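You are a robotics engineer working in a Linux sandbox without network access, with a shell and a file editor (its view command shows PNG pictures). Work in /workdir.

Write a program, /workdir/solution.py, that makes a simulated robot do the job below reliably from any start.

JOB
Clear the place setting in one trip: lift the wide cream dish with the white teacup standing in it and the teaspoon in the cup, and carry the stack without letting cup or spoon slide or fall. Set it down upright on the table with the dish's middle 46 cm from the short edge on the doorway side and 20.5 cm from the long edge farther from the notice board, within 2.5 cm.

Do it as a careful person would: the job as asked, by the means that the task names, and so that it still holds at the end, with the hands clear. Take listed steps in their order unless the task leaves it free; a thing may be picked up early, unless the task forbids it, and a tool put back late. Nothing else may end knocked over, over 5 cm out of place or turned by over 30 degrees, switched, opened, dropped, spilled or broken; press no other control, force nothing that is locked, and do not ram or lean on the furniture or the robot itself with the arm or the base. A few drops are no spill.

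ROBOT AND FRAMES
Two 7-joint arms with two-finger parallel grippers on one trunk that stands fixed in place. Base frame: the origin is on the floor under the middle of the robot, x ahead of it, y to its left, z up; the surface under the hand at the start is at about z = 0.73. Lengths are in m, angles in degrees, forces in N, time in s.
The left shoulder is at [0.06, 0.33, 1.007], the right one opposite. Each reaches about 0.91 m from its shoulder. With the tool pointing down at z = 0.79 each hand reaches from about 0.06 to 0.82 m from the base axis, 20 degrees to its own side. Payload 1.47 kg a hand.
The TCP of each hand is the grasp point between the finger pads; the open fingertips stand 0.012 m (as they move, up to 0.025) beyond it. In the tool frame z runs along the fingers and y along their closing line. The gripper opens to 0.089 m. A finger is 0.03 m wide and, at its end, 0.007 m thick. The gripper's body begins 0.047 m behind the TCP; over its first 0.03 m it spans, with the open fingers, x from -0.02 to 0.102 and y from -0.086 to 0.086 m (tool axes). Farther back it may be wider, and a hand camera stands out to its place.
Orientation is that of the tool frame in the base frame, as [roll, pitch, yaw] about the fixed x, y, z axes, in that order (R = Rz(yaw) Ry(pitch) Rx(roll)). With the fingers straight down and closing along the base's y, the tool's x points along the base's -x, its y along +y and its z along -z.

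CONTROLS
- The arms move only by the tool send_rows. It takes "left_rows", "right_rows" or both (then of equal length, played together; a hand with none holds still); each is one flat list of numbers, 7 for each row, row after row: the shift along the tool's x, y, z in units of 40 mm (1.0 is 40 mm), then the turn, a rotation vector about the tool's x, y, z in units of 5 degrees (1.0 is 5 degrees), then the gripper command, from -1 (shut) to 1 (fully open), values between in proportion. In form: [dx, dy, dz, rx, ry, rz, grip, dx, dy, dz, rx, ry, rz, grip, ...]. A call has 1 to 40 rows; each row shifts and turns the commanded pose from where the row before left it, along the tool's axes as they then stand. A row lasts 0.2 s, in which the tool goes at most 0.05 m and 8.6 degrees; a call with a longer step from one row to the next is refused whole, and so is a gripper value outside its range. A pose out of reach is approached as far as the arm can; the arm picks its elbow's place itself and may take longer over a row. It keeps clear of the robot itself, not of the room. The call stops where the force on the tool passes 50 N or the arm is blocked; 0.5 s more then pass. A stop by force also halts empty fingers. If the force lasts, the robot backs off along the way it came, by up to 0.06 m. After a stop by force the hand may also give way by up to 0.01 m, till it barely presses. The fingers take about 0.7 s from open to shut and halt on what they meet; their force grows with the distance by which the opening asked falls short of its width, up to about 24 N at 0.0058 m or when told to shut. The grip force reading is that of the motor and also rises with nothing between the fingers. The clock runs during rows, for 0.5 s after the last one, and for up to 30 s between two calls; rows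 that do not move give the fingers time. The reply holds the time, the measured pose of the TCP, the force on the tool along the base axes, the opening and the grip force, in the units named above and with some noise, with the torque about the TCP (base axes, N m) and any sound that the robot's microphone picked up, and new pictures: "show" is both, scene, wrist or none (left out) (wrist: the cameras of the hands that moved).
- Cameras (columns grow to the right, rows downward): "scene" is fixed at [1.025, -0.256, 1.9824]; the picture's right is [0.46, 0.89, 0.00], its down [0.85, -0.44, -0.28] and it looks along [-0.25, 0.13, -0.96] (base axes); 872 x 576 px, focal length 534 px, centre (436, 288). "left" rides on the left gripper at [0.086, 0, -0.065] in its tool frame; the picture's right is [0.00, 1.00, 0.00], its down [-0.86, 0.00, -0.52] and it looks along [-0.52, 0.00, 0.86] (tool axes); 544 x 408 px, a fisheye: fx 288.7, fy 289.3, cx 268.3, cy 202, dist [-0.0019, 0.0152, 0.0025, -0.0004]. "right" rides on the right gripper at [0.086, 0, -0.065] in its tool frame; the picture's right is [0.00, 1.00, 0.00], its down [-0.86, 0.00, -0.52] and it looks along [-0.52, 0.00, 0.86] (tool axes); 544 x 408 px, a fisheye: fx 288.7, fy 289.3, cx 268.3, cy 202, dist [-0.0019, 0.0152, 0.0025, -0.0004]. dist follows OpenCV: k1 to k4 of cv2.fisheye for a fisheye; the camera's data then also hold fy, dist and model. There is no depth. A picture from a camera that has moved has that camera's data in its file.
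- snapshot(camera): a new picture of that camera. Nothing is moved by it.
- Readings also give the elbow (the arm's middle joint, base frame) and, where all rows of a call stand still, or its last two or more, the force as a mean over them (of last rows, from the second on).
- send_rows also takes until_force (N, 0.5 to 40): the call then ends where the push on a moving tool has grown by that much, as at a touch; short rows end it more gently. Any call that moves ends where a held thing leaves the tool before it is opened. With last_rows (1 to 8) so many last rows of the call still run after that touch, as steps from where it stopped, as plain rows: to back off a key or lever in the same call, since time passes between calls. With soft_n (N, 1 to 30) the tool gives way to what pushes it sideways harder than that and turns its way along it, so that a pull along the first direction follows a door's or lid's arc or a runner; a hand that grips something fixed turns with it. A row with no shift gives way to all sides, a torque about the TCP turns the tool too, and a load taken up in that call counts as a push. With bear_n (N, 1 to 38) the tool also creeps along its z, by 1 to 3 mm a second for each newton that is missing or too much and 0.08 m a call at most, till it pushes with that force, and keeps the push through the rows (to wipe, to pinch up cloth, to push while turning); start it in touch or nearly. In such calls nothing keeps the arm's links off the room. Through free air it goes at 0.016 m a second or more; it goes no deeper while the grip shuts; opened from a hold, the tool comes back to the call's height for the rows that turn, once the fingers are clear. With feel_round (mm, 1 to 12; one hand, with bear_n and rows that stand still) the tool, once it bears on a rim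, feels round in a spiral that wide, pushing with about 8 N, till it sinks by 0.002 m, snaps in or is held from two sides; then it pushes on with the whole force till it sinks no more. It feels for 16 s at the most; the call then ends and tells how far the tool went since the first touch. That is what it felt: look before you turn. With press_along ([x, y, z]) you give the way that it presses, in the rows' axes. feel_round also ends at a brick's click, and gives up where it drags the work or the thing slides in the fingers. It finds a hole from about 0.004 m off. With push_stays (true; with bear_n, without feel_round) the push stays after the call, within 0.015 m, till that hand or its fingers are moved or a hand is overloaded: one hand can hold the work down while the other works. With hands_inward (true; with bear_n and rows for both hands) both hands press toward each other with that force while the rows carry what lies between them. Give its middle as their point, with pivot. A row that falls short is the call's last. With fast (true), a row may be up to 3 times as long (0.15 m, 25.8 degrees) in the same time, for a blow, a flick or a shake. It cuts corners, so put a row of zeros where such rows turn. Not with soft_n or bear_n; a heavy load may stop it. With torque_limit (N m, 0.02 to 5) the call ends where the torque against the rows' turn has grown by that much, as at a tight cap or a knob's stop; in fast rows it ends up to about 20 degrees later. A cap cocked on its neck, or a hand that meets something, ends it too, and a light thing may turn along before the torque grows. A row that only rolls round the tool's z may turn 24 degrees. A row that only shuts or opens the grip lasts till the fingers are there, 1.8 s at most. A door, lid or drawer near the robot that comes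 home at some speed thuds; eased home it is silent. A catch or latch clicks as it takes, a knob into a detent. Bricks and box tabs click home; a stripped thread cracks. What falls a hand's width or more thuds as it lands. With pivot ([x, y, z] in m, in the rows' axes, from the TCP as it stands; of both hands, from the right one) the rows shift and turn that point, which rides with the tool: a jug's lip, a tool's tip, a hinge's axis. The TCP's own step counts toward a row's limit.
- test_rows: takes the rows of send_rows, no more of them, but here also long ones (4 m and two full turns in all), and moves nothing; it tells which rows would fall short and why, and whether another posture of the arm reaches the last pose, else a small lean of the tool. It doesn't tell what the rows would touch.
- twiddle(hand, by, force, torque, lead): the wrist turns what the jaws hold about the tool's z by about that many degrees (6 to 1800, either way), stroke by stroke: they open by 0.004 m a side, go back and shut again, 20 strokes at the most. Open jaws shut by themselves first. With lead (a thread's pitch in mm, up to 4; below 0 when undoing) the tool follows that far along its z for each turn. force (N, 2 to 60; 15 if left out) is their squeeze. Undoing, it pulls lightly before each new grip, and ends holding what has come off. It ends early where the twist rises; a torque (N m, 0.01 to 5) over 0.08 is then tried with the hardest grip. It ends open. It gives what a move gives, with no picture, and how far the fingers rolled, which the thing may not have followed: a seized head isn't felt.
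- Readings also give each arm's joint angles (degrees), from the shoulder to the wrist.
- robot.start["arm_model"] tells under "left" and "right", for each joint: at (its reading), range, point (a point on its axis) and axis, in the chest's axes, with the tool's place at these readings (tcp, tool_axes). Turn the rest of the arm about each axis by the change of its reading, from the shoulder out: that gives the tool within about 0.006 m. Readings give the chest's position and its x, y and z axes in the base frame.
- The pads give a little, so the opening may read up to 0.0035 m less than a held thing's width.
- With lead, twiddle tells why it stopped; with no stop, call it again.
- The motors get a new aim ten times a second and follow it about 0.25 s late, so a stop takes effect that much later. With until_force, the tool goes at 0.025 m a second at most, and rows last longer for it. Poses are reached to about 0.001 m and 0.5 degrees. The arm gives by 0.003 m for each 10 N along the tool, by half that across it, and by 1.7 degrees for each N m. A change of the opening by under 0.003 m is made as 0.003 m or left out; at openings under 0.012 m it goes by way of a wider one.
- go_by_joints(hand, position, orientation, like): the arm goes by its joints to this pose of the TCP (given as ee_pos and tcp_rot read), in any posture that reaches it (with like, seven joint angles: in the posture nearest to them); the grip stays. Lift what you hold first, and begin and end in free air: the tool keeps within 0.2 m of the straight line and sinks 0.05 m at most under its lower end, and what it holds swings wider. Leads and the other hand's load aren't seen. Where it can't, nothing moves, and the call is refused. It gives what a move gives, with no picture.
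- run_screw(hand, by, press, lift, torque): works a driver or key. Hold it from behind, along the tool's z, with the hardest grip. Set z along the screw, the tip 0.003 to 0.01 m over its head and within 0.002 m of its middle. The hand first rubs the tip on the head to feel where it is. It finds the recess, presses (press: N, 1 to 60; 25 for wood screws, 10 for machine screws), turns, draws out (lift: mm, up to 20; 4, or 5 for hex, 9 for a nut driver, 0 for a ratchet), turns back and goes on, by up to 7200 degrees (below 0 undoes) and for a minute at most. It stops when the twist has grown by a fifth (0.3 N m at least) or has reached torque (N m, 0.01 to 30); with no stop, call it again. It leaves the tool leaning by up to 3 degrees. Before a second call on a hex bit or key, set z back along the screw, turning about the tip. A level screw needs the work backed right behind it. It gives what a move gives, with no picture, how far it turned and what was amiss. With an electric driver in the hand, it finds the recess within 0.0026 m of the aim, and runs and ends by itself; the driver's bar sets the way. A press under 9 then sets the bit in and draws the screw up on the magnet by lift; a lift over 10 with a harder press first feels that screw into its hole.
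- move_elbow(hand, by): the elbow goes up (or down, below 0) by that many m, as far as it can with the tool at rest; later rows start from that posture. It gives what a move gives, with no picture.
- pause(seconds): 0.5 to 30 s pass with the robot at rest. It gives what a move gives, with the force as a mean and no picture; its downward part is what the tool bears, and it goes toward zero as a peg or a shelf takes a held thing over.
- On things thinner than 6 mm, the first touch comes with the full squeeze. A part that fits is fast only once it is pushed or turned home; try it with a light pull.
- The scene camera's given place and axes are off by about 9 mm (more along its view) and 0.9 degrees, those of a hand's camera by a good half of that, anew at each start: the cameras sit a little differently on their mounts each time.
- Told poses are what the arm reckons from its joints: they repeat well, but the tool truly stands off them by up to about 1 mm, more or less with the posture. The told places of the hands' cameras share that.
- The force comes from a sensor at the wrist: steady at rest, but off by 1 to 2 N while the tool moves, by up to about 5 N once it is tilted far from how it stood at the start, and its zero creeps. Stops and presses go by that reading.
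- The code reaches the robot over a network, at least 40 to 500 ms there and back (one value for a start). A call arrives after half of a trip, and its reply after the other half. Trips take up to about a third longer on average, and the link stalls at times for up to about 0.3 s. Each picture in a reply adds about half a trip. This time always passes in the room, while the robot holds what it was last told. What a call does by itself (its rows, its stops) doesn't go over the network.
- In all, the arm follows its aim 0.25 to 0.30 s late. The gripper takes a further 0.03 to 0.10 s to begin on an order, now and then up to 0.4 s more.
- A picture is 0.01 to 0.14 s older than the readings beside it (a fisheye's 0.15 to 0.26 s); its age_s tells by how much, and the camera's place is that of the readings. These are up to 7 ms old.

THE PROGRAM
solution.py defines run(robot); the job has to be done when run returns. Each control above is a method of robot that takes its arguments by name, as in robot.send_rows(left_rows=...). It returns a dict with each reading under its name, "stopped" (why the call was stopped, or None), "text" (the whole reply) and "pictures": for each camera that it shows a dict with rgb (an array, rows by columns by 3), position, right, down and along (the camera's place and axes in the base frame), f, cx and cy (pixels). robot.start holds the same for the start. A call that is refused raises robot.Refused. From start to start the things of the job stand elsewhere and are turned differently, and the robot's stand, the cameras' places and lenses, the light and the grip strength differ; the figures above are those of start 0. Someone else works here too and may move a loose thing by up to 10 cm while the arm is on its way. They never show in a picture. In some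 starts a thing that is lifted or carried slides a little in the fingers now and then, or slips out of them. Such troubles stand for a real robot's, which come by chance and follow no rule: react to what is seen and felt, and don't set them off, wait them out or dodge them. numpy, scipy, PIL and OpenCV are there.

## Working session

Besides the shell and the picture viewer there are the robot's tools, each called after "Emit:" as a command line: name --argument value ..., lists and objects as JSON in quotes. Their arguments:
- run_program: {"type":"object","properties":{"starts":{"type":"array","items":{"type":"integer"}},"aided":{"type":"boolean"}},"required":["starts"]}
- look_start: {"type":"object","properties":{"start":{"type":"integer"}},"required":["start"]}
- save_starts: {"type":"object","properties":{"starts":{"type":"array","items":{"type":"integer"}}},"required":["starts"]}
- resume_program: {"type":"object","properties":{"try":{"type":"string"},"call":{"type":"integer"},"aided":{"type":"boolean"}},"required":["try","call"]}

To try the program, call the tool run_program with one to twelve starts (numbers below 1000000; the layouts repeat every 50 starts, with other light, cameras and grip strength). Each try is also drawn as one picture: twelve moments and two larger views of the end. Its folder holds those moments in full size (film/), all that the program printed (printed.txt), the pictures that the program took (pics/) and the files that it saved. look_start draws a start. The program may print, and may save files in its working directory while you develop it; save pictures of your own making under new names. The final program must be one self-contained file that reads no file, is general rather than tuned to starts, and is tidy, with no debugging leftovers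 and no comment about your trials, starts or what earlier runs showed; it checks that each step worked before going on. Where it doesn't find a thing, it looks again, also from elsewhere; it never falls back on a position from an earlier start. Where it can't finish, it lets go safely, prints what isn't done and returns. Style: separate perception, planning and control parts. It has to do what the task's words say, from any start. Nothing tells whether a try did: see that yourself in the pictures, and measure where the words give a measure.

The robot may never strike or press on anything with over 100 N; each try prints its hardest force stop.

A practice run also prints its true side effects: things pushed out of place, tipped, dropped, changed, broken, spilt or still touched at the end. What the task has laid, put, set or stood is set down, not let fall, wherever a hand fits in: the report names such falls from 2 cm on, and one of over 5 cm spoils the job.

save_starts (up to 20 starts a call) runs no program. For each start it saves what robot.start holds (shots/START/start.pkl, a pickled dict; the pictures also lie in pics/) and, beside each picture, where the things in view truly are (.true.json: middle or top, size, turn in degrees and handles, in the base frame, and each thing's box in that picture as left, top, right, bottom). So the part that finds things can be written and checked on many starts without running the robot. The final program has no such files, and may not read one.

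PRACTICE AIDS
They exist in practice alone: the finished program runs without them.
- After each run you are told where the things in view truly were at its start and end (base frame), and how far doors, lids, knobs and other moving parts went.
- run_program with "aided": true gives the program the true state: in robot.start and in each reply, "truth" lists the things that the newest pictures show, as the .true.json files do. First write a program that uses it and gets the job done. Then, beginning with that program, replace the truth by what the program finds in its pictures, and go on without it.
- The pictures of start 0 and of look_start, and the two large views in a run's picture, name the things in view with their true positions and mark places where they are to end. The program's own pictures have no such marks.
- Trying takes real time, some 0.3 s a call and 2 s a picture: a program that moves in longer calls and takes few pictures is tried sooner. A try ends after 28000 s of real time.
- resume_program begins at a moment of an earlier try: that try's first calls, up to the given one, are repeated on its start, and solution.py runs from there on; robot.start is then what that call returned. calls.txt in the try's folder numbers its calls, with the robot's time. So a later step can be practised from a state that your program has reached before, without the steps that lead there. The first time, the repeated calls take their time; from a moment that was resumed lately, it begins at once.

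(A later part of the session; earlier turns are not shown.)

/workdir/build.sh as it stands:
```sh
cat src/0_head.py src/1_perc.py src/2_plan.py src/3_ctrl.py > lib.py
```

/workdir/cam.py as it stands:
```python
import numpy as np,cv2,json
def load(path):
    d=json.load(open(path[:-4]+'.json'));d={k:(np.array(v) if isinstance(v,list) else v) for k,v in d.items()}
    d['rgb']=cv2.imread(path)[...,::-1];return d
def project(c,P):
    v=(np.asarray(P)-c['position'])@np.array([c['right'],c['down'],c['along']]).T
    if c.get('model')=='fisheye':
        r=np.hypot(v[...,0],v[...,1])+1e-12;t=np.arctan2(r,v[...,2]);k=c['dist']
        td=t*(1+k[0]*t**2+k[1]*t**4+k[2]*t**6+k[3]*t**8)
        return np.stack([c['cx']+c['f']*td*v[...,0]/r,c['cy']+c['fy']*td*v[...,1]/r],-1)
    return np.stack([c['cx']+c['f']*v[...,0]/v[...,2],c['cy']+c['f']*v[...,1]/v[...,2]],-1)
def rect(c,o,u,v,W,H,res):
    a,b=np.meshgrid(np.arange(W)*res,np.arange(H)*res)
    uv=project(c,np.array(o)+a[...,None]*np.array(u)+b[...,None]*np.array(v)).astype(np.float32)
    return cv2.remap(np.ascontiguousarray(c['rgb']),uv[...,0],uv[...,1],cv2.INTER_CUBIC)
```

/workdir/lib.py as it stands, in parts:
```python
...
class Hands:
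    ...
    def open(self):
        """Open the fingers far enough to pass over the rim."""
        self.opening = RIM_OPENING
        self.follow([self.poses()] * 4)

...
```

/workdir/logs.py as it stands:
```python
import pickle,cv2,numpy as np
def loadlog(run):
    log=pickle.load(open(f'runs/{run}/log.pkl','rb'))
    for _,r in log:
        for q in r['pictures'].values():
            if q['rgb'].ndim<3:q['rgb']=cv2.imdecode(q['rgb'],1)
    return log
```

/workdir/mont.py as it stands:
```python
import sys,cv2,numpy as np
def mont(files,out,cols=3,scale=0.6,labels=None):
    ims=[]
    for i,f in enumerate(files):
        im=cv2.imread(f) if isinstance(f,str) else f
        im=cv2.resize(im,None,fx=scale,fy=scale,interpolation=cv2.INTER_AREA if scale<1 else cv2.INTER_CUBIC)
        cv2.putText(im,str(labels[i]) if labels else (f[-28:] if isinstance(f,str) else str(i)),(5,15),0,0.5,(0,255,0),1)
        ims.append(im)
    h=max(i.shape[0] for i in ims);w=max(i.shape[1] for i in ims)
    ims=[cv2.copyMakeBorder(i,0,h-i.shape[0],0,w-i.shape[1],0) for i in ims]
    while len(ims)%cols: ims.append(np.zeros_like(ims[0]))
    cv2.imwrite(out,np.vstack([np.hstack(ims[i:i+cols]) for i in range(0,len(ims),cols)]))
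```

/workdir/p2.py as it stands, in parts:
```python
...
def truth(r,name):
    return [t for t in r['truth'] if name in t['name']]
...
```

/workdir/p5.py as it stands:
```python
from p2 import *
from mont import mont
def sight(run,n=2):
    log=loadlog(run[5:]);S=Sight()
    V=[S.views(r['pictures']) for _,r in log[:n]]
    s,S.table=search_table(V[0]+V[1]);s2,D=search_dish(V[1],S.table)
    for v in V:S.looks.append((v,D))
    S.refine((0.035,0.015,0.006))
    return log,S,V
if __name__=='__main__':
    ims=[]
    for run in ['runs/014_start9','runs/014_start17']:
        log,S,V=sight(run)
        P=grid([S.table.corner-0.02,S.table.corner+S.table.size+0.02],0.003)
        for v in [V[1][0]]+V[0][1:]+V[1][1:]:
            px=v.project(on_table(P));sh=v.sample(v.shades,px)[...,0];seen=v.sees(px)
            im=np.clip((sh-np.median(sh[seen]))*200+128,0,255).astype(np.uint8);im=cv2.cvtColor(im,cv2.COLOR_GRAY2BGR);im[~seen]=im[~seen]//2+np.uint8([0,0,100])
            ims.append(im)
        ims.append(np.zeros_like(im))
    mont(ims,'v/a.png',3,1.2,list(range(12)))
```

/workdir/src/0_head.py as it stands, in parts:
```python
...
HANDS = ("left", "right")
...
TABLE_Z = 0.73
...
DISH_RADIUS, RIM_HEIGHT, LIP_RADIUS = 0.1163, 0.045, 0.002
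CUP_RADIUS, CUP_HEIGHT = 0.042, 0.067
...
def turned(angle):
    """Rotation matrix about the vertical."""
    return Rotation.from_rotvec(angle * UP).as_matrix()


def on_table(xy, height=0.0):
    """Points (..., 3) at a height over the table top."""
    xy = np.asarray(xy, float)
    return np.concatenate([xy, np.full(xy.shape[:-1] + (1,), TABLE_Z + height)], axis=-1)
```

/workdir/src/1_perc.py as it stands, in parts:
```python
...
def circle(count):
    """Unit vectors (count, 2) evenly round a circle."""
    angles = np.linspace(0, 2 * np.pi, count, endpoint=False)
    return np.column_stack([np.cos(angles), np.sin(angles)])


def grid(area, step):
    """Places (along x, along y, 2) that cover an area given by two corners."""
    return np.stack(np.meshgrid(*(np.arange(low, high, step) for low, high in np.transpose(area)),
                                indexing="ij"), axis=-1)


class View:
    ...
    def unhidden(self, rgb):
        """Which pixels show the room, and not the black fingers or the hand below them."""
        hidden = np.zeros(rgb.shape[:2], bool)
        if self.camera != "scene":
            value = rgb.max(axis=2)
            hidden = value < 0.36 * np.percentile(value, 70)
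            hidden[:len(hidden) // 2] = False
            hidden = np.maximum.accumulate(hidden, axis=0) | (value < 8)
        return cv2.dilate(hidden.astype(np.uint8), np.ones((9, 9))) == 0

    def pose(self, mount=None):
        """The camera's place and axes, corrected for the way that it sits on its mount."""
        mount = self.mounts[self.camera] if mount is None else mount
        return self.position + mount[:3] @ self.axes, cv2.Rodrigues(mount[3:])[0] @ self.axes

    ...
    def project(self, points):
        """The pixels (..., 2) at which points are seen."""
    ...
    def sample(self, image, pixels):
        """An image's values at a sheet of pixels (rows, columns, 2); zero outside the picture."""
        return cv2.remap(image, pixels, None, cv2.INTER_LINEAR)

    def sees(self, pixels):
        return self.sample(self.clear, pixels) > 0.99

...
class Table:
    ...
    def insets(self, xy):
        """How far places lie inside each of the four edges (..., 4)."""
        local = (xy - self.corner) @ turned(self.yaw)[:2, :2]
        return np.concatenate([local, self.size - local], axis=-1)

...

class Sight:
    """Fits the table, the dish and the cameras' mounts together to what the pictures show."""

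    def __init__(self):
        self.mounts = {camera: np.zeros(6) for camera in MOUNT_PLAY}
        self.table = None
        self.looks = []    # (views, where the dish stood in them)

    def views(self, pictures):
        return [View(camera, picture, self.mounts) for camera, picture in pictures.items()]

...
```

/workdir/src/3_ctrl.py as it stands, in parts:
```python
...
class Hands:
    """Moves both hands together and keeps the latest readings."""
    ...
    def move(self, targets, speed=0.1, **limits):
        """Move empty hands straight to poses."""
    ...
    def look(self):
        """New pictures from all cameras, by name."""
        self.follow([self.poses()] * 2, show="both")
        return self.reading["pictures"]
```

View /workdir/v/a.png

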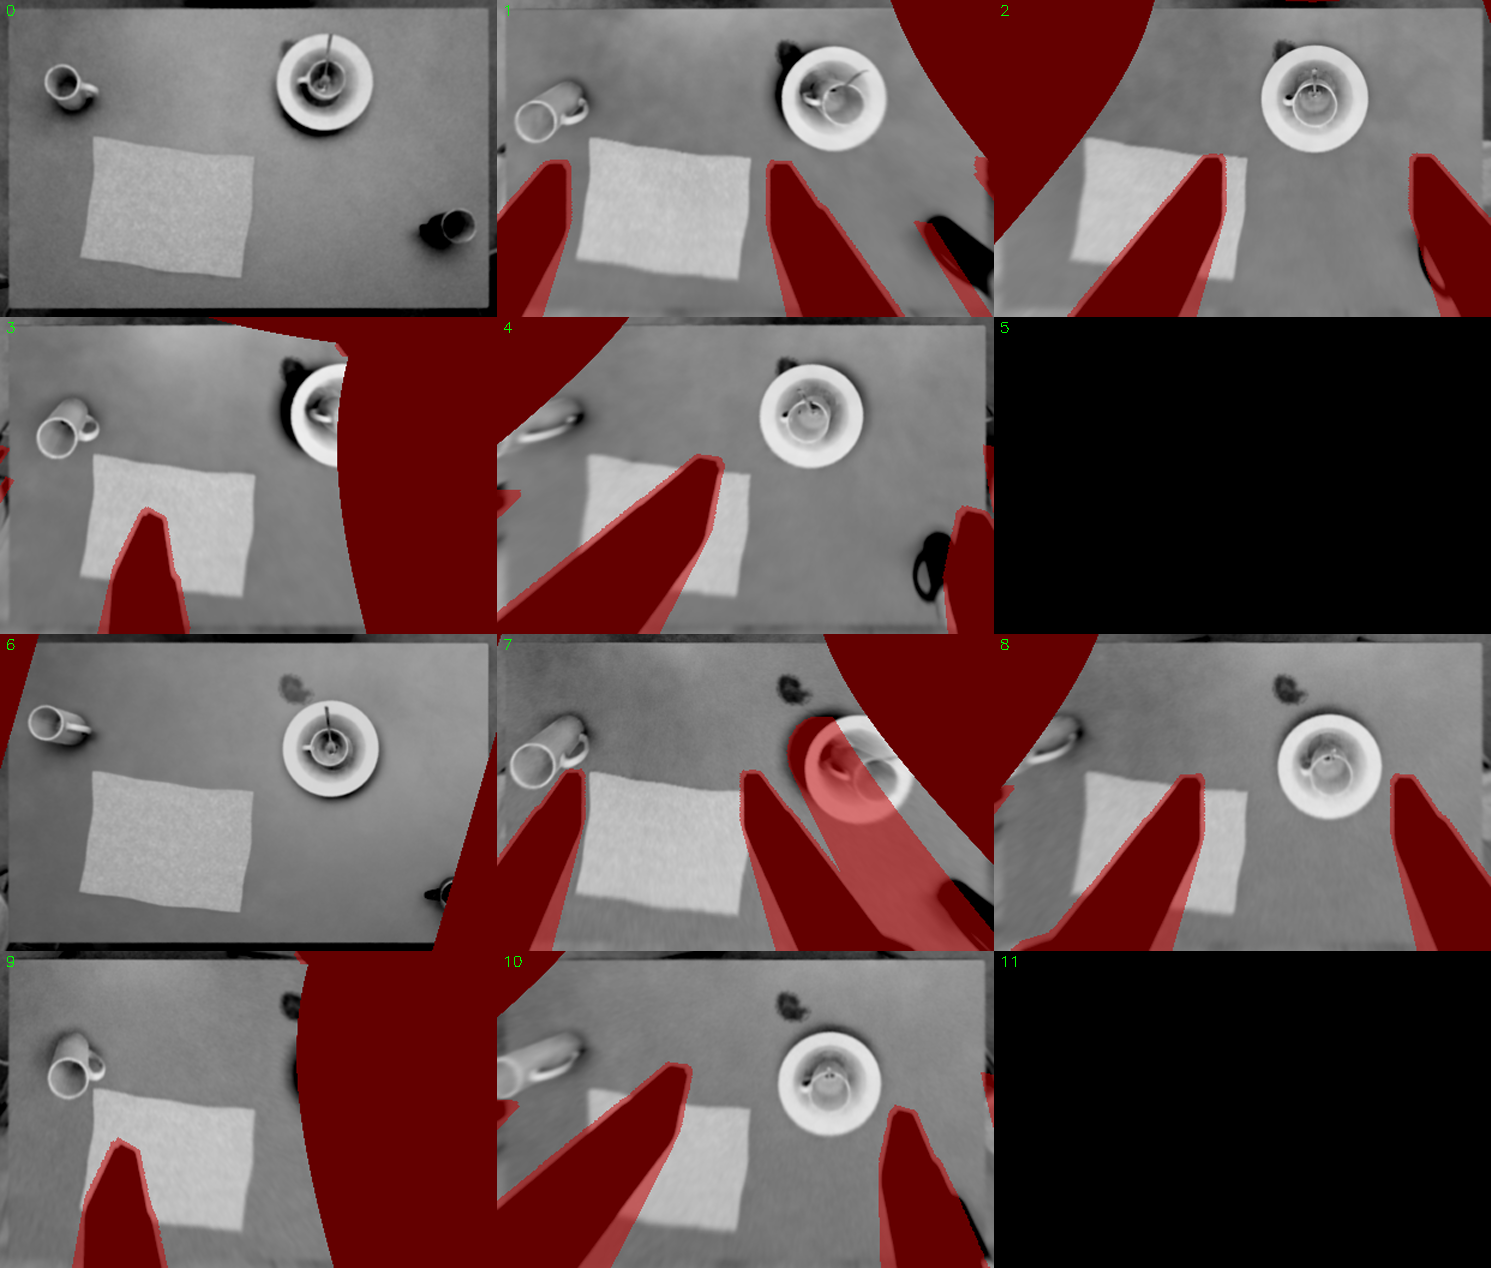

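```bash
cd /workdir && python - <<'E'
s=open('src/1_perc.py').read()
s=s.replace("""            hidden = value < 0.36 * np.percentile(value, 70)
            hidden[:len(hidden) // 2] = False
            hidden = np.maximum.accumulate(hidden, axis=0) | (value < 8)
""","""            dark = value < 0.36 * np.percentile(value, 70)
            dark[:len(dark) // 2] = False
            blobs = cv2.connectedComponents(dark.astype(np.uint8))[1]
            fingers = dark & np.isin(blobs, blobs[-len(dark) // 6:])
            hidden = np.maximum.accumulate(fingers, axis=0) | (value < 8)
""")
s=s.replace('''

class Sight:''','''

def standing_things(views, table, dish):
    """Places (n, 2) where something other than the dish rises from the table.

    Seen from several sides, the edges of a thing meet only at their own height.  Those that
    meet on the table top belong to flat things, such as cloths, stains and shadows."""
    step = 0.003
    places = grid([table.corner - 0.15, table.corner + table.size + 0.15], step)
    edges = []
    for view in views:
        pixels = view.project(on_table(places))
        position = view.pose()[0]
        aside, above = places - position[:2], position[2] - TABLE_Z
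        usable = view.sees(pixels) & (np.linalg.norm(aside, axis=-1) < 1.5 * above)
        for height in (0.0, RIM_HEIGHT, CUP_HEIGHT):
            usable &= np.linalg.norm(places - aside * height / above - dish, axis=-1) > DISH_RADIUS + 0.012
        brightness = cv2.GaussianBlur(view.sample(view.shades, pixels)[..., 0], (0, 0), 0.7)
        slope = np.stack(np.gradient(brightness), axis=-1)
        usable = cv2.erode(usable.astype(np.float32), np.ones((5, 5)))
        edges.append(slope * (usable / np.hypot(np.linalg.norm(slope, axis=-1), 0.025))[..., None])

    def agreement(fields):
        pairs = (sum(fields) ** 2 - sum(field ** 2 for field in fields)).sum(-1) / 2
        return cv2.blur(pairs, (5, 5))

    flat = agreement(edges)
    best = np.zeros_like(flat);hb=np.zeros_like(flat)
    for height in np.arange(0.005, 0.135, 0.008):
        lifted = []
        for view, field in zip(views, edges):
            position = view.pose()[0]
            scale = 1 / (1 - height / (position[2] - TABLE_Z))
            foot = (position[:2] - places[0, 0])[::-1] / step
            warp = np.column_stack([scale * np.eye(2), (1 - scale) * foot])
            lifted.append(cv2.warpAffine(field, warp, field.shape[1::-1], flags=cv2.INTER_LINEAR | cv2.WARP_INVERSE_MAP))
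        a=agreement(lifted);hb[a>best]=height;best=np.maximum(best,a)
    return places, flat, best, hb, edges


class Sight:''')
open('src/1_perc.py','w').write(s)
E
sh build.sh; cat > p6.py <<'E'
from p5 import *
def one(run):
    log,S,V=sight(run)
    t0=time.time()
    P,flat,best,hb,edges=standing_things(V[1]+V[0][1:],S.table,S.looks[-1][1])
    print(time.time()-t0)
    g=lambda a:cv2.cvtColor(np.clip(a*128,0,255).astype(np.uint8),cv2.COLOR_GRAY2BGR)
    c=cv2.applyColorMap((hb/0.135*255).astype(np.uint8),cv2.COLORMAP_JET)*np.clip(best/1.0,0,1)[...,None]
    return [g(flat)[35:-35,35:-35],g(best)[35:-35,35:-35],c.astype(np.uint8)[35:-35,35:-35]]
if __name__=='__main__':
    R=Pool(2).map(one,['runs/014_start%d'%s for s in(9,17,64,15)])
    mont(sum(R,[]),'v/a.png',3,1.2,list(range(12)))
E
python p6.py
```

```text
0.4588460922241211
0.4743680953979492
```

View /workdir/v/a.png

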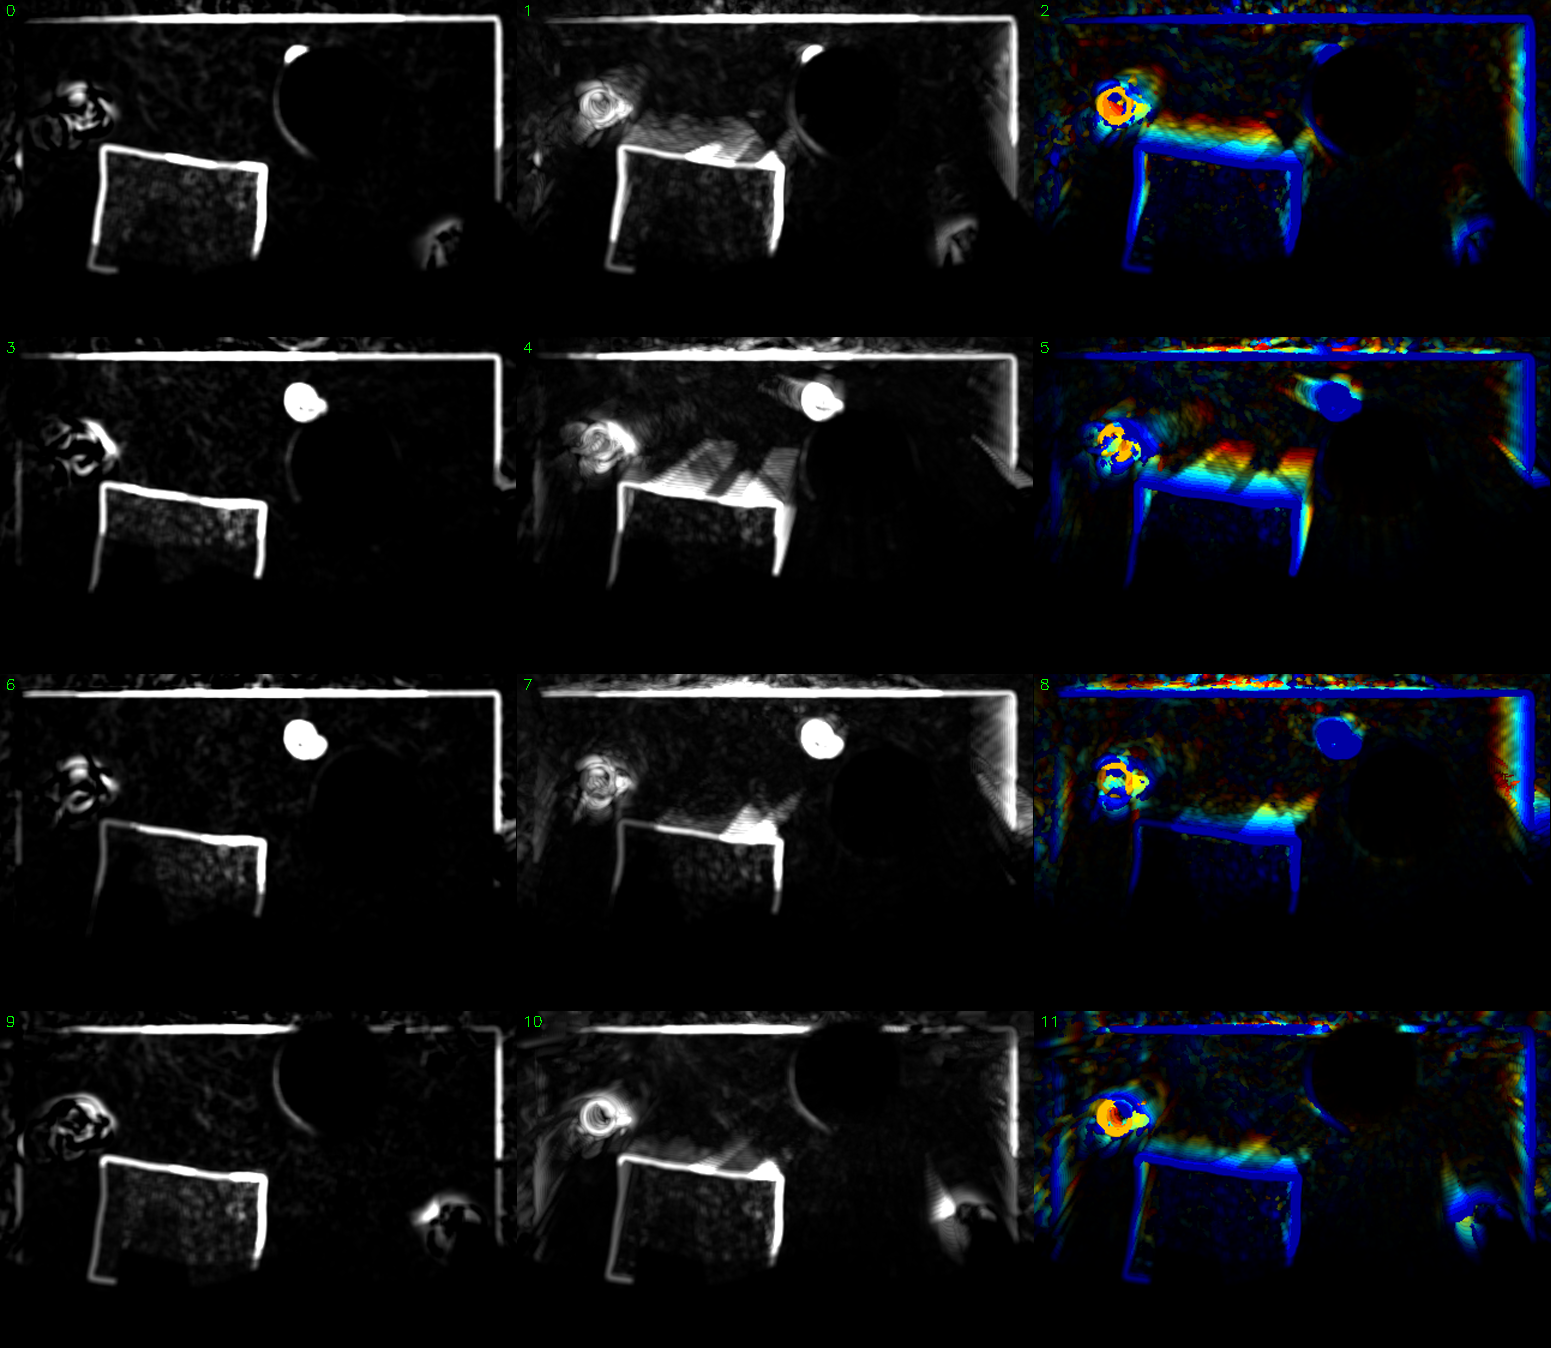

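```bash
cd /workdir && cat > dev_survey.py <<'E'
import pickle
def run(robot):
    H=Hands(robot);log=[('start',robot.start)];DOWN=np.diag([-1.,1,-1])
    for st in ({'left':((0.60,0.42,1.12),-0.1),'right':((0.53,-0.50,1.12),-0.45)},{'left':((0.38,0.25,1.12),-0.3),'right':((0.38,-0.36,1.12),-0.35)}):
        try:H.move({h:(np.array(p),turned(y)@DOWN) for h,(p,y) in st.items()},0.15)
        except Trouble as e:print(e)
        H.look();log.append(('survey',H.reading));print([H.reading[h+'_joint angles'][-1] for h in HANDS],end=' ')
    for _,r in log:
        for q in r['pictures'].values():q['rgb']=cv2.imencode('.png',q['rgb'])[1]
    pickle.dump(log,open('log.pkl','wb'))
E
cat src/0_head.py src/2_plan.py src/3_ctrl.py dev_survey.py > solution.py && python -c "import solution"
```

```text
(no output)
```

Emit:
run_program --starts '[51,52,53,55,56,57,58,61,63,65,67,114]' --aided true

```text
start 51: the program ran to its end; ended at 10 s after 4 calls; force stops 0; side effects: none; picture: runs/017_start51/film.png
truly, at the start (base frame, m): pasta bowl middle [0.526, 0.23, 0.752], turned -90.0 degrees; canteen table top top [0.755, 0.05, 0.73], turned -90.0 degrees; teaspoon middle [0.489, 0.23, 0.795], turned 0.0 degrees; teacup middle [0.526, 0.218, 0.767], turned -90.0 degrees; mug middle [0.6, -0.37, 0.777], turned 82.0 degrees
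truly, at the end (base frame, m): pasta bowl middle [0.526, 0.23, 0.752], turned -90.0 degrees; canteen table top top [0.755, 0.05, 0.73], turned -90.0 degrees; teaspoon middle [0.489, 0.23, 0.795], turned 0.0 degrees; teacup middle [0.526, 0.218, 0.767], turned -90.0 degrees; mug middle [0.6, -0.37, 0.777], turned 82.0 degrees
[-174.7, -157.2] [-151.4, -138.5]

start 52: the program ran to its end; ended at 9 s after 4 calls; force stops 0; side effects: none; picture: runs/017_start52/film.png
truly, at the start (base frame, m): pasta bowl middle [0.494, 0.13, 0.752], turned -90.0 degrees; canteen table top top [0.655, -0.05, 0.73], turned -90.0 degrees; teaspoon middle [0.456, 0.13, 0.795], turned 0.0 degrees; mug middle [0.5, -0.47, 0.777], turned 82.0 degrees; teacup middle [0.494, 0.118, 0.767], turned -90.0 degrees; tea towel middle [0.78, -0.249, 0.731], its own corners [[0.601, -0.436, 0.731], [0.901, -0.471, 0.731], [0.951, -0.071, 0.731], [0.652, -0.037, 0.731]], 100% lying open
truly, at the end (base frame, m): pasta bowl middle [0.494, 0.13, 0.752], turned -90.0 degrees; canteen table top top [0.655, -0.05, 0.73], turned -90.0 degrees; teaspoon middle [0.456, 0.13, 0.795], turned 0.0 degrees; mug middle [0.5, -0.47, 0.777], turned 82.0 degrees; teacup middle [0.494, 0.118, 0.767], turned -90.0 degrees
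[-175.0, -152.0] [-150.6, -134.2]

start 53: the program ran to its end; ended at 8 s after 4 calls; force stops 0; side effects: none; picture: runs/017_start53/film.png
truly, at the start (base frame, m): pasta bowl middle [0.681, 0.18, 0.752], turned -90.0 degrees; canteen table top top [0.755, 0.0, 0.73], turned -90.0 degrees; teaspoon middle [0.643, 0.18, 0.795], turned 0.0 degrees; mug middle [0.6, -0.42, 0.777], turned 82.0 degrees; teacup middle [0.681, 0.168, 0.767], turned -90.0 degrees; tea towel middle [0.88, -0.199, 0.731], its own corners [[0.701, -0.386, 0.731], [1.001, -0.421, 0.731], [1.051, -0.021, 0.731], [0.752, 0.013, 0.731]], 100% lying open
truly, at the end (base frame, m): pasta bowl middle [0.681, 0.18, 0.752], turned -90.0 degrees; canteen table top top [0.755, 0.0, 0.73], turned -90.0 degrees; mug middle [0.6, -0.42, 0.777], turned 82.0 degrees; teaspoon middle [0.643, 0.18, 0.795], turned 0.0 degrees
[-174.6, -150.6] [-151.6, -133.1]

start 55: the program ran to its end; ended at 9 s after 4 calls; force stops 0; side effects: none; picture: runs/017_start55/film.png
truly, at the start (base frame, m): pasta bowl middle [0.641, 0.23, 0.752], turned -90.0 degrees; canteen table top top [0.705, 0.05, 0.73], turned -90.0 degrees; teaspoon middle [0.604, 0.23, 0.795], turned 0.0 degrees; teacup middle [0.641, 0.218, 0.767], turned -90.0 degrees; mug middle [0.55, -0.37, 0.777], turned 82.0 degrees
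truly, at the end (base frame, m): pasta bowl middle [0.641, 0.23, 0.752], turned -90.0 degrees; canteen table top top [0.705, 0.05, 0.73], turned -90.0 degrees; mug middle [0.55, -0.37, 0.777], turned 82.0 degrees; teaspoon middle [0.604, 0.23, 0.795], turned 0.0 degrees; teacup middle [0.641, 0.218, 0.767], turned -90.0 degrees
[-174.1, -175.2] [-151.6, -162.1]

start 56: the program ran to its end; ended at 9 s after 4 calls; force stops 0; side effects: none; picture: runs/017_start56/film.png
truly, at the start (base frame, m): pasta bowl middle [0.709, 0.13, 0.752], turned -90.0 degrees; canteen table top top [0.755, -0.05, 0.73], turned -90.0 degrees; mug middle [0.6, -0.47, 0.777], turned 82.0 degrees; teaspoon middle [0.671, 0.13, 0.795], turned 0.0 degrees; teacup middle [0.709, 0.118, 0.767], turned -90.0 degrees
truly, at the end (base frame, m): pasta bowl middle [0.709, 0.13, 0.752], turned -90.0 degrees; canteen table top top [0.755, -0.05, 0.73], turned -90.0 degrees; mug middle [0.6, -0.47, 0.777], turned 82.0 degrees
[-174.9, -148.5] [-150.5, -132.0]

start 57: the program ran to its end; ended at 8 s after 4 calls; force stops 0; side effects: none; picture: runs/017_start57/film.png
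truly, at the start (base frame, m): pasta bowl middle [0.6, 0.18, 0.752], turned -90.0 degrees; canteen table top top [0.655, 0.0, 0.73], turned -90.0 degrees; teaspoon middle [0.562, 0.18, 0.795], turned 0.0 degrees; teacup middle [0.6, 0.168, 0.767], turned -90.0 degrees; mug middle [0.5, -0.42, 0.777], turned 82.0 degrees
truly, at the end (base frame, m): pasta bowl middle [0.6, 0.18, 0.752], turned -90.0 degrees; canteen table top top [0.655, 0.0, 0.73], turned -90.0 degrees; mug middle [0.5, -0.42, 0.777], turned 82.0 degrees; teaspoon middle [0.562, 0.18, 0.795], turned 0.0 degrees; teacup middle [0.6, 0.168, 0.767], turned -90.0 degrees
[-175.2, -155.4] [-150.5, -137.4]

start 58: the program ran to its end; ended at 9 s after 4 calls; force stops 0; side effects: none; picture: runs/017_start58/film.png
truly, at the start (base frame, m): pasta bowl middle [0.548, 0.18, 0.752], turned -90.0 degrees; canteen table top top [0.705, 0.0, 0.73], turned -90.0 degrees; teaspoon middle [0.51, 0.18, 0.795], turned 0.0 degrees; teacup middle [0.548, 0.168, 0.767], turned -90.0 degrees; mug middle [0.55, -0.42, 0.777], turned 82.0 degrees
truly, at the end (base frame, m): pasta bowl middle [0.548, 0.18, 0.752], turned -90.0 degrees; canteen table top top [0.705, 0.0, 0.73], turned -90.0 degrees; teaspoon middle [0.51, 0.18, 0.795], turned 0.0 degrees; mug middle [0.55, -0.42, 0.777], turned 82.0 degrees; teacup middle [0.548, 0.168, 0.767], turned -90.0 degrees
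[-174.6, -175.7] [-151.3, -161.6]

start 61: the program ran to its end; ended at 8 s after 4 calls; force stops 0; side effects: none; picture: runs/017_start61/film.png
truly, at the start (base frame, m): pasta bowl middle [0.387, 0.18, 0.752], turned -90.0 degrees; canteen table top top [0.655, 0.0, 0.73], turned -90.0 degrees; teacup middle [0.387, 0.168, 0.767], turned -90.0 degrees; teaspoon middle [0.349, 0.18, 0.795], turned 0.0 degrees; mug middle [0.5, -0.42, 0.777], turned 82.0 degrees; mug middle [0.737, 0.462, 0.777], turned -90.0 degrees; tea towel middle [0.78, -0.199, 0.731], its own corners [[0.601, -0.386, 0.731], [0.901, -0.421, 0.731], [0.951, -0.021, 0.731], [0.652, 0.013, 0.731]], 100% lying open
truly, at the end (base frame, m): pasta bowl middle [0.387, 0.18, 0.752], turned -90.0 degrees; canteen table top top [0.655, 0.0, 0.73], turned -90.0 degrees; teaspoon middle [0.349, 0.18, 0.795], turned 0.0 degrees; teacup middle [0.387, 0.168, 0.767], turned -90.0 degrees; mug middle [0.5, -0.42, 0.777], turned 82.0 degrees
[-174.1, -158.0] [-151.5, -139.1]

start 63: the program ran to its end; ended at 8 s after 4 calls; force stops 0; side effects: none; picture: runs/017_start63/film.png
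truly, at the start (base frame, m): pasta bowl middle [0.463, 0.18, 0.752], turned -90.0 degrees; canteen table top top [0.755, 0.0, 0.73], turned -90.0 degrees; teaspoon middle [0.425, 0.18, 0.795], turned 0.0 degrees; teacup middle [0.463, 0.168, 0.767], turned -90.0 degrees; mug middle [0.6, -0.42, 0.777], turned 82.0 degrees
truly, at the end (base frame, m): pasta bowl middle [0.463, 0.18, 0.752], turned -90.0 degrees; canteen table top top [0.755, 0.0, 0.73], turned -90.0 degrees; teaspoon middle [0.425, 0.18, 0.795], turned 0.0 degrees; teacup middle [0.463, 0.168, 0.767], turned -90.0 degrees; mug middle [0.6, -0.42, 0.777], turned 82.0 degrees
[-174.7, -156.6] [-150.3, -138.6]

start 65: the program ran to its end; ended at 8 s after 4 calls; force stops 0; side effects: none; picture: runs/017_start65/film.png
truly, at the start (base frame, m): pasta bowl middle [0.443, 0.13, 0.752], turned -90.0 degrees; canteen table top top [0.705, -0.05, 0.73], turned -90.0 degrees; teaspoon middle [0.405, 0.13, 0.795], turned 0.0 degrees; teacup middle [0.443, 0.118, 0.767], turned -90.0 degrees; mug middle [0.55, -0.47, 0.777], turned 82.0 degrees
truly, at the end (base frame, m): pasta bowl middle [0.443, 0.13, 0.752], turned -90.0 degrees; canteen table top top [0.705, -0.05, 0.73], turned -90.0 degrees; teaspoon middle [0.405, 0.13, 0.795], turned 0.0 degrees; teacup middle [0.443, 0.118, 0.767], turned -90.0 degrees; mug middle [0.55, -0.47, 0.777], turned 82.0 degrees
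[-175.4, -153.5] [-150.7, -136.3]

start 67: the program ran to its end; ended at 10 s after 4 calls; force stops 0; side effects: none; picture: runs/017_start67/film.png
truly, at the start (base frame, m): pasta bowl middle [0.65, 0.262, 0.752], turned -90.0 degrees; canteen table top top [0.755, 0.05, 0.73], turned -90.0 degrees; teaspoon middle [0.612, 0.262, 0.795], turned 0.0 degrees; teacup middle [0.65, 0.25, 0.767], turned -90.0 degrees; mug middle [0.6, -0.37, 0.777], turned 82.0 degrees
truly, at the end (base frame, m): pasta bowl middle [0.65, 0.262, 0.752], turned -90.0 degrees; canteen table top top [0.755, 0.05, 0.73], turned -90.0 degrees; mug middle [0.6, -0.37, 0.777], turned 82.0 degrees; teaspoon middle [0.612, 0.262, 0.795], turned 0.0 degrees; teacup middle [0.65, 0.25, 0.767], turned -90.0 degrees
[-172.8, -175.5] [-151.1, -161.8]

start 114: the program ran to its end; ended at 11 s after 4 calls; force stops 0; side effects: none; picture: runs/017_start114/film.png
truly, at the start (base frame, m): pasta bowl middle [0.65, 0.324, 0.752], turned -90.0 degrees; canteen table top top [0.755, 0.05, 0.73], turned -90.0 degrees; teaspoon middle [0.612, 0.324, 0.795], turned 0.0 degrees; teacup middle [0.65, 0.312, 0.767], turned -90.0 degrees; mug middle [0.6, -0.37, 0.777], turned 82.0 degrees
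truly, at the end (base frame, m): pasta bowl middle [0.65, 0.324, 0.752], turned -90.0 degrees; canteen table top top [0.755, 0.05, 0.73], turned -90.0 degrees; mug middle [0.6, -0.37, 0.777], turned 82.0 degrees; teaspoon middle [0.612, 0.324, 0.795], turned 0.0 degrees
[-173.3, -176.1] [-149.9, -160.2]
```

```bash
cd /workdir && python - <<'E'
s=open('src/1_perc.py').read()
a=s.index("def standing_things");b=s.index("class Sight:")
s=s[:a]+'''class EdgeMap:
    """The directions of a view's edges, laid out on the table top, without those of the dish."""

    def __init__(self, view, places, dish):
        position = view.pose()[0]
        aside, self.above = places - position[:2], position[2] - TABLE_Z
        self.foot = -aside[0, 0, ::-1] / SWEEP_STEP
        pixels = view.project(on_table(places))
        usable = view.sees(pixels) & (np.linalg.norm(aside, axis=-1) < 1.5 * self.above)
        for height in (0.0, RIM_HEIGHT, CUP_HEIGHT):
            usable &= np.linalg.norm(places - aside * height / self.above - dish, axis=-1) > DISH_RADIUS + 0.012
        usable = cv2.erode(usable.astype(np.float32), np.ones((5, 5)))
        brightness = cv2.GaussianBlur(view.sample(view.shades, pixels)[..., 0], (0, 0), 0.7)
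        slope = np.stack(np.gradient(brightness), axis=-1)
        self.edges = slope * (usable / np.hypot(np.linalg.norm(slope, axis=-1), EPS))[..., None]

    def carried(self, image, height, flags=0):
        """An image on the table top, slid along the view's rays to a height."""
        scale = 1 - height / self.above
        warp = np.column_stack([scale * np.eye(2), (1 - scale) * self.foot])
        return cv2.warpAffine(image, warp, image.shape[1::-1], flags=cv2.INTER_LINEAR | flags)


def standing_things(looks, table):
    """Places (n, 2) where something other than the dish rises from the table.

    Seen from several sides, an edge meets itself only at its own height.  Edges that meet best
    on the table top belong to flat things, such as cloths, stains and shadows."""
    places = grid([table.corner - 0.15, table.corner + table.size + 0.15], SWEEP_STEP)
    maps = [EdgeMap(view, places, dish) for views, dish in looks for view in views]
    heights = np.arange(0, 0.135, 0.008)
    support = np.empty((len(maps), len(heights), *places.shape[:2]), np.float32)
    for level, height in enumerate(heights):
        edges = [each.carried(each.edges, height) for each in maps]
        total = sum(edges)
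        for index, (each, own) in enumerate(zip(maps, edges)):
            others_agreeing = cv2.blur(np.einsum("ijk,ijk->ij", own, total - own), (5, 5))
            support[index, level] = each.carried(others_agreeing, height, cv2.WARP_INVERSE_MAP)
    support[:, 0] = 1.3 * np.array([cv2.dilate(flat, np.ones((3, 3))) for flat in support[:, 0]])
    winners, strong = support.argmax(1), support.max(1) > STRONG
    votes = np.array([sum(each.carried(((np.abs(won - level) <= 1) & (won > 2) & sure).astype(np.float32), height)
                          for each, won, sure in zip(maps, winners, strong))
                      for level, height in enumerate(heights)])
    return places, votes.max(0) * (table.insets(places).min(-1) > 0.015), heights[votes.argmax(0)]
SWEEP_STEP=0.003;EPS=0.025;STRONG=0.7

'''+s[b:]
open('src/1_perc.py','w').write(s)
E
sh build.sh; cat > p6.py <<'E'
from p5 import *
def mugpts(c,yaw):
    a=np.radians(yaw);u=np.array([np.cos(a),np.sin(a)]);b=np.array(c[:2])-0.019*u
    return np.vstack([b+0.039*circle(40),[b+u*k for k in (0.045,0.05,0.06,0.07,0.077)]])
def mugs(log):
    tab=np.array(truth(log[1][1],'table')[0]['top'][:2]);d=np.array(truth(log[0][1],'bowl')[0]['centre'][:2])
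    return mugpts(tab+[-0.155,-0.42],82),mugpts(np.minimum(d+[0.35,0.282],tab+[0.3,0.6]),-90)
def one(run):
    log,S,V=sight(run,3)
    t0=time.time()
    L=[([v for v in vs if v.camera!='scene' or i==2],d) for i,(vs,d) in enumerate(S.looks)]
    P,votes,hb=standing_things(L,S.table)
    t=time.time()-t0
    c=cv2.applyColorMap((hb/0.135*255).astype(np.uint8),cv2.COLORMAP_JET)*np.where(votes>2.5,1,np.where(votes>1.5,0.4,np.where(votes>0.5,0.1,0)))[...,None]
    c=c.astype(np.uint8)
    for m in mugs(log):
        for p in m[::2]:
            i=((p-P[0,0])/SWEEP_STEP).round().astype(int)
            if (i<c.shape[:2]).all():c[i[0],i[1]]=255
    return c[45:-45,45:-45]
if __name__=='__main__':
    runs=sorted(glob.glob('runs/017*'))
    R=Pool(2).map(one,runs)
    mont(R,'v/a.png',3,1.3,[r[5:] for r in runs])
E
time python p6.py
```

```text
real	0m17.293s
user	0m29.852s
sys	0m2.025s
```

View /workdir/v/a.png

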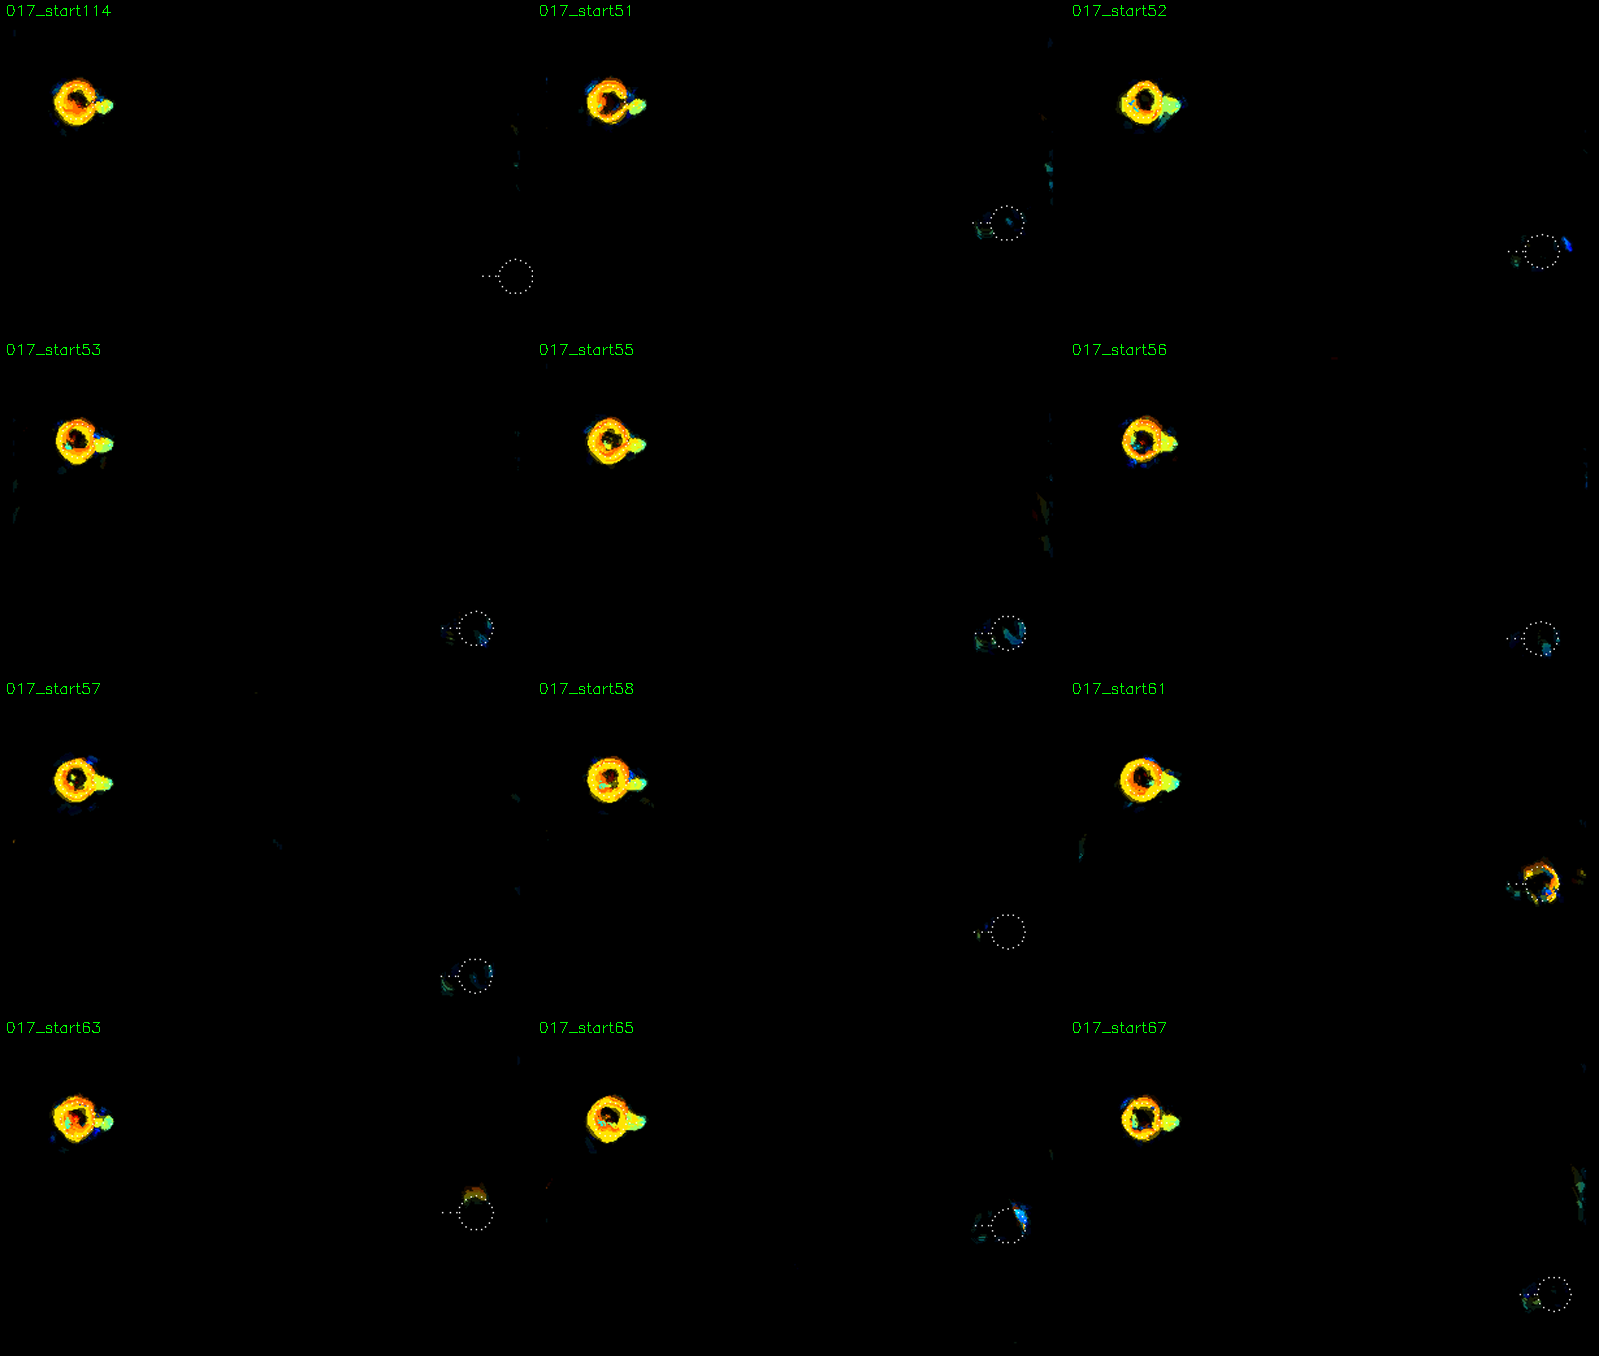

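```bash
cd /workdir && python - <<'E'
from logs import *
from mont import mont
from cam import *
ims=[];lab=[]
for run,tags in(('014_start17',('ready','carry','end')),('014_start11',('end',))):
  log=loadlog(run)
  for tag in tags:
    r=[r for t,r in log if t==tag][-1]
    d=np.array([t for t in r['truth'] if 'bowl' in t['name']][0]['centre'])
    for k in('scene','left','right'):
        im=r['pictures'][k]['rgb'][...,::-1]
        if k=='scene':
            u=project(r['pictures'][k],d).astype(int);im=cv2.resize(im[max(0,u[1]-102):u[1]+102,max(0,u[0]-136):u[0]+136],(544,408),interpolation=cv2.INTER_CUBIC)
        ims.append(im);lab.append(tag+' '+k)
    print(tag,[t for t in r['truth'] if 'spoon' in t['name'] or 'cup' in t['name']])
mont(ims,'v/a.png',3,0.85,lab)
E
```

```text
ready [{'name': 'teaspoon', 'centre': [0.613, 0.262, 0.795], 'size': [0.14, 0.029, 0.014], 'yaw': 0.0, 'tilt': 48, 'foot_top_z': [0.738, 0.851], 'handles': [[0.599, 0.262, 0.809]]}, {'name': 'teacup', 'centre': [0.65, 0.25, 0.767], 'size': [0.112, 0.086, 0.062], 'yaw': -90.0, 'tilt': 0, 'foot_top_z': [0.736, 0.798], 'handles': [[0.65, 0.197, 0.777]]}]
carry [{'name': 'teacup', 'centre': [0.586, -0.095, 0.803], 'size': [0.112, 0.086, 0.062], 'yaw': -105.0, 'tilt': 2, 'foot_top_z': [0.769, 0.837], 'handles': [[0.573, -0.146, 0.81]]}, {'name': 'teaspoon', 'centre': [0.558, -0.076, 0.826], 'size': [0.14, 0.029, 0.014], 'yaw': -12.0, 'tilt': 43, 'foot_top_z': [0.773, 0.879], 'handles': [[0.544, -0.073, 0.839]]}]
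end [{'name': 'teaspoon', 'centre': [0.56, -0.073, 0.791], 'size': [0.14, 0.029, 0.014], 'yaw': -14.0, 'tilt': 43, 'foot_top_z': [0.737, 0.844], 'handles': [[0.546, -0.07, 0.804]]}, {'name': 'teacup', 'centre': [0.587, -0.093, 0.767], 'size': [0.112, 0.086, 0.062], 'yaw': -104.0, 'tilt': 0, 'foot_top_z': [0.736, 0.798], 'handles': [[0.574, -0.143, 0.777]]}]
end [{'name': 'teaspoon', 'centre': [0.45, -0.129, 0.794], 'size': [0.14, 0.029, 0.014], 'yaw': -16.0, 'tilt': 48, 'foot_top_z': [0.738, 0.851], 'handles': [[0.437, -0.126, 0.808]]}, {'name': 'teacup', 'centre': [0.482, -0.151, 0.767], 'size': [0.112, 0.086, 0.062], 'yaw': -106.0, 'tilt': 0, 'foot_top_z': [0.736, 0.798], 'handles': [[0.467, -0.201, 0.777]]}]
```

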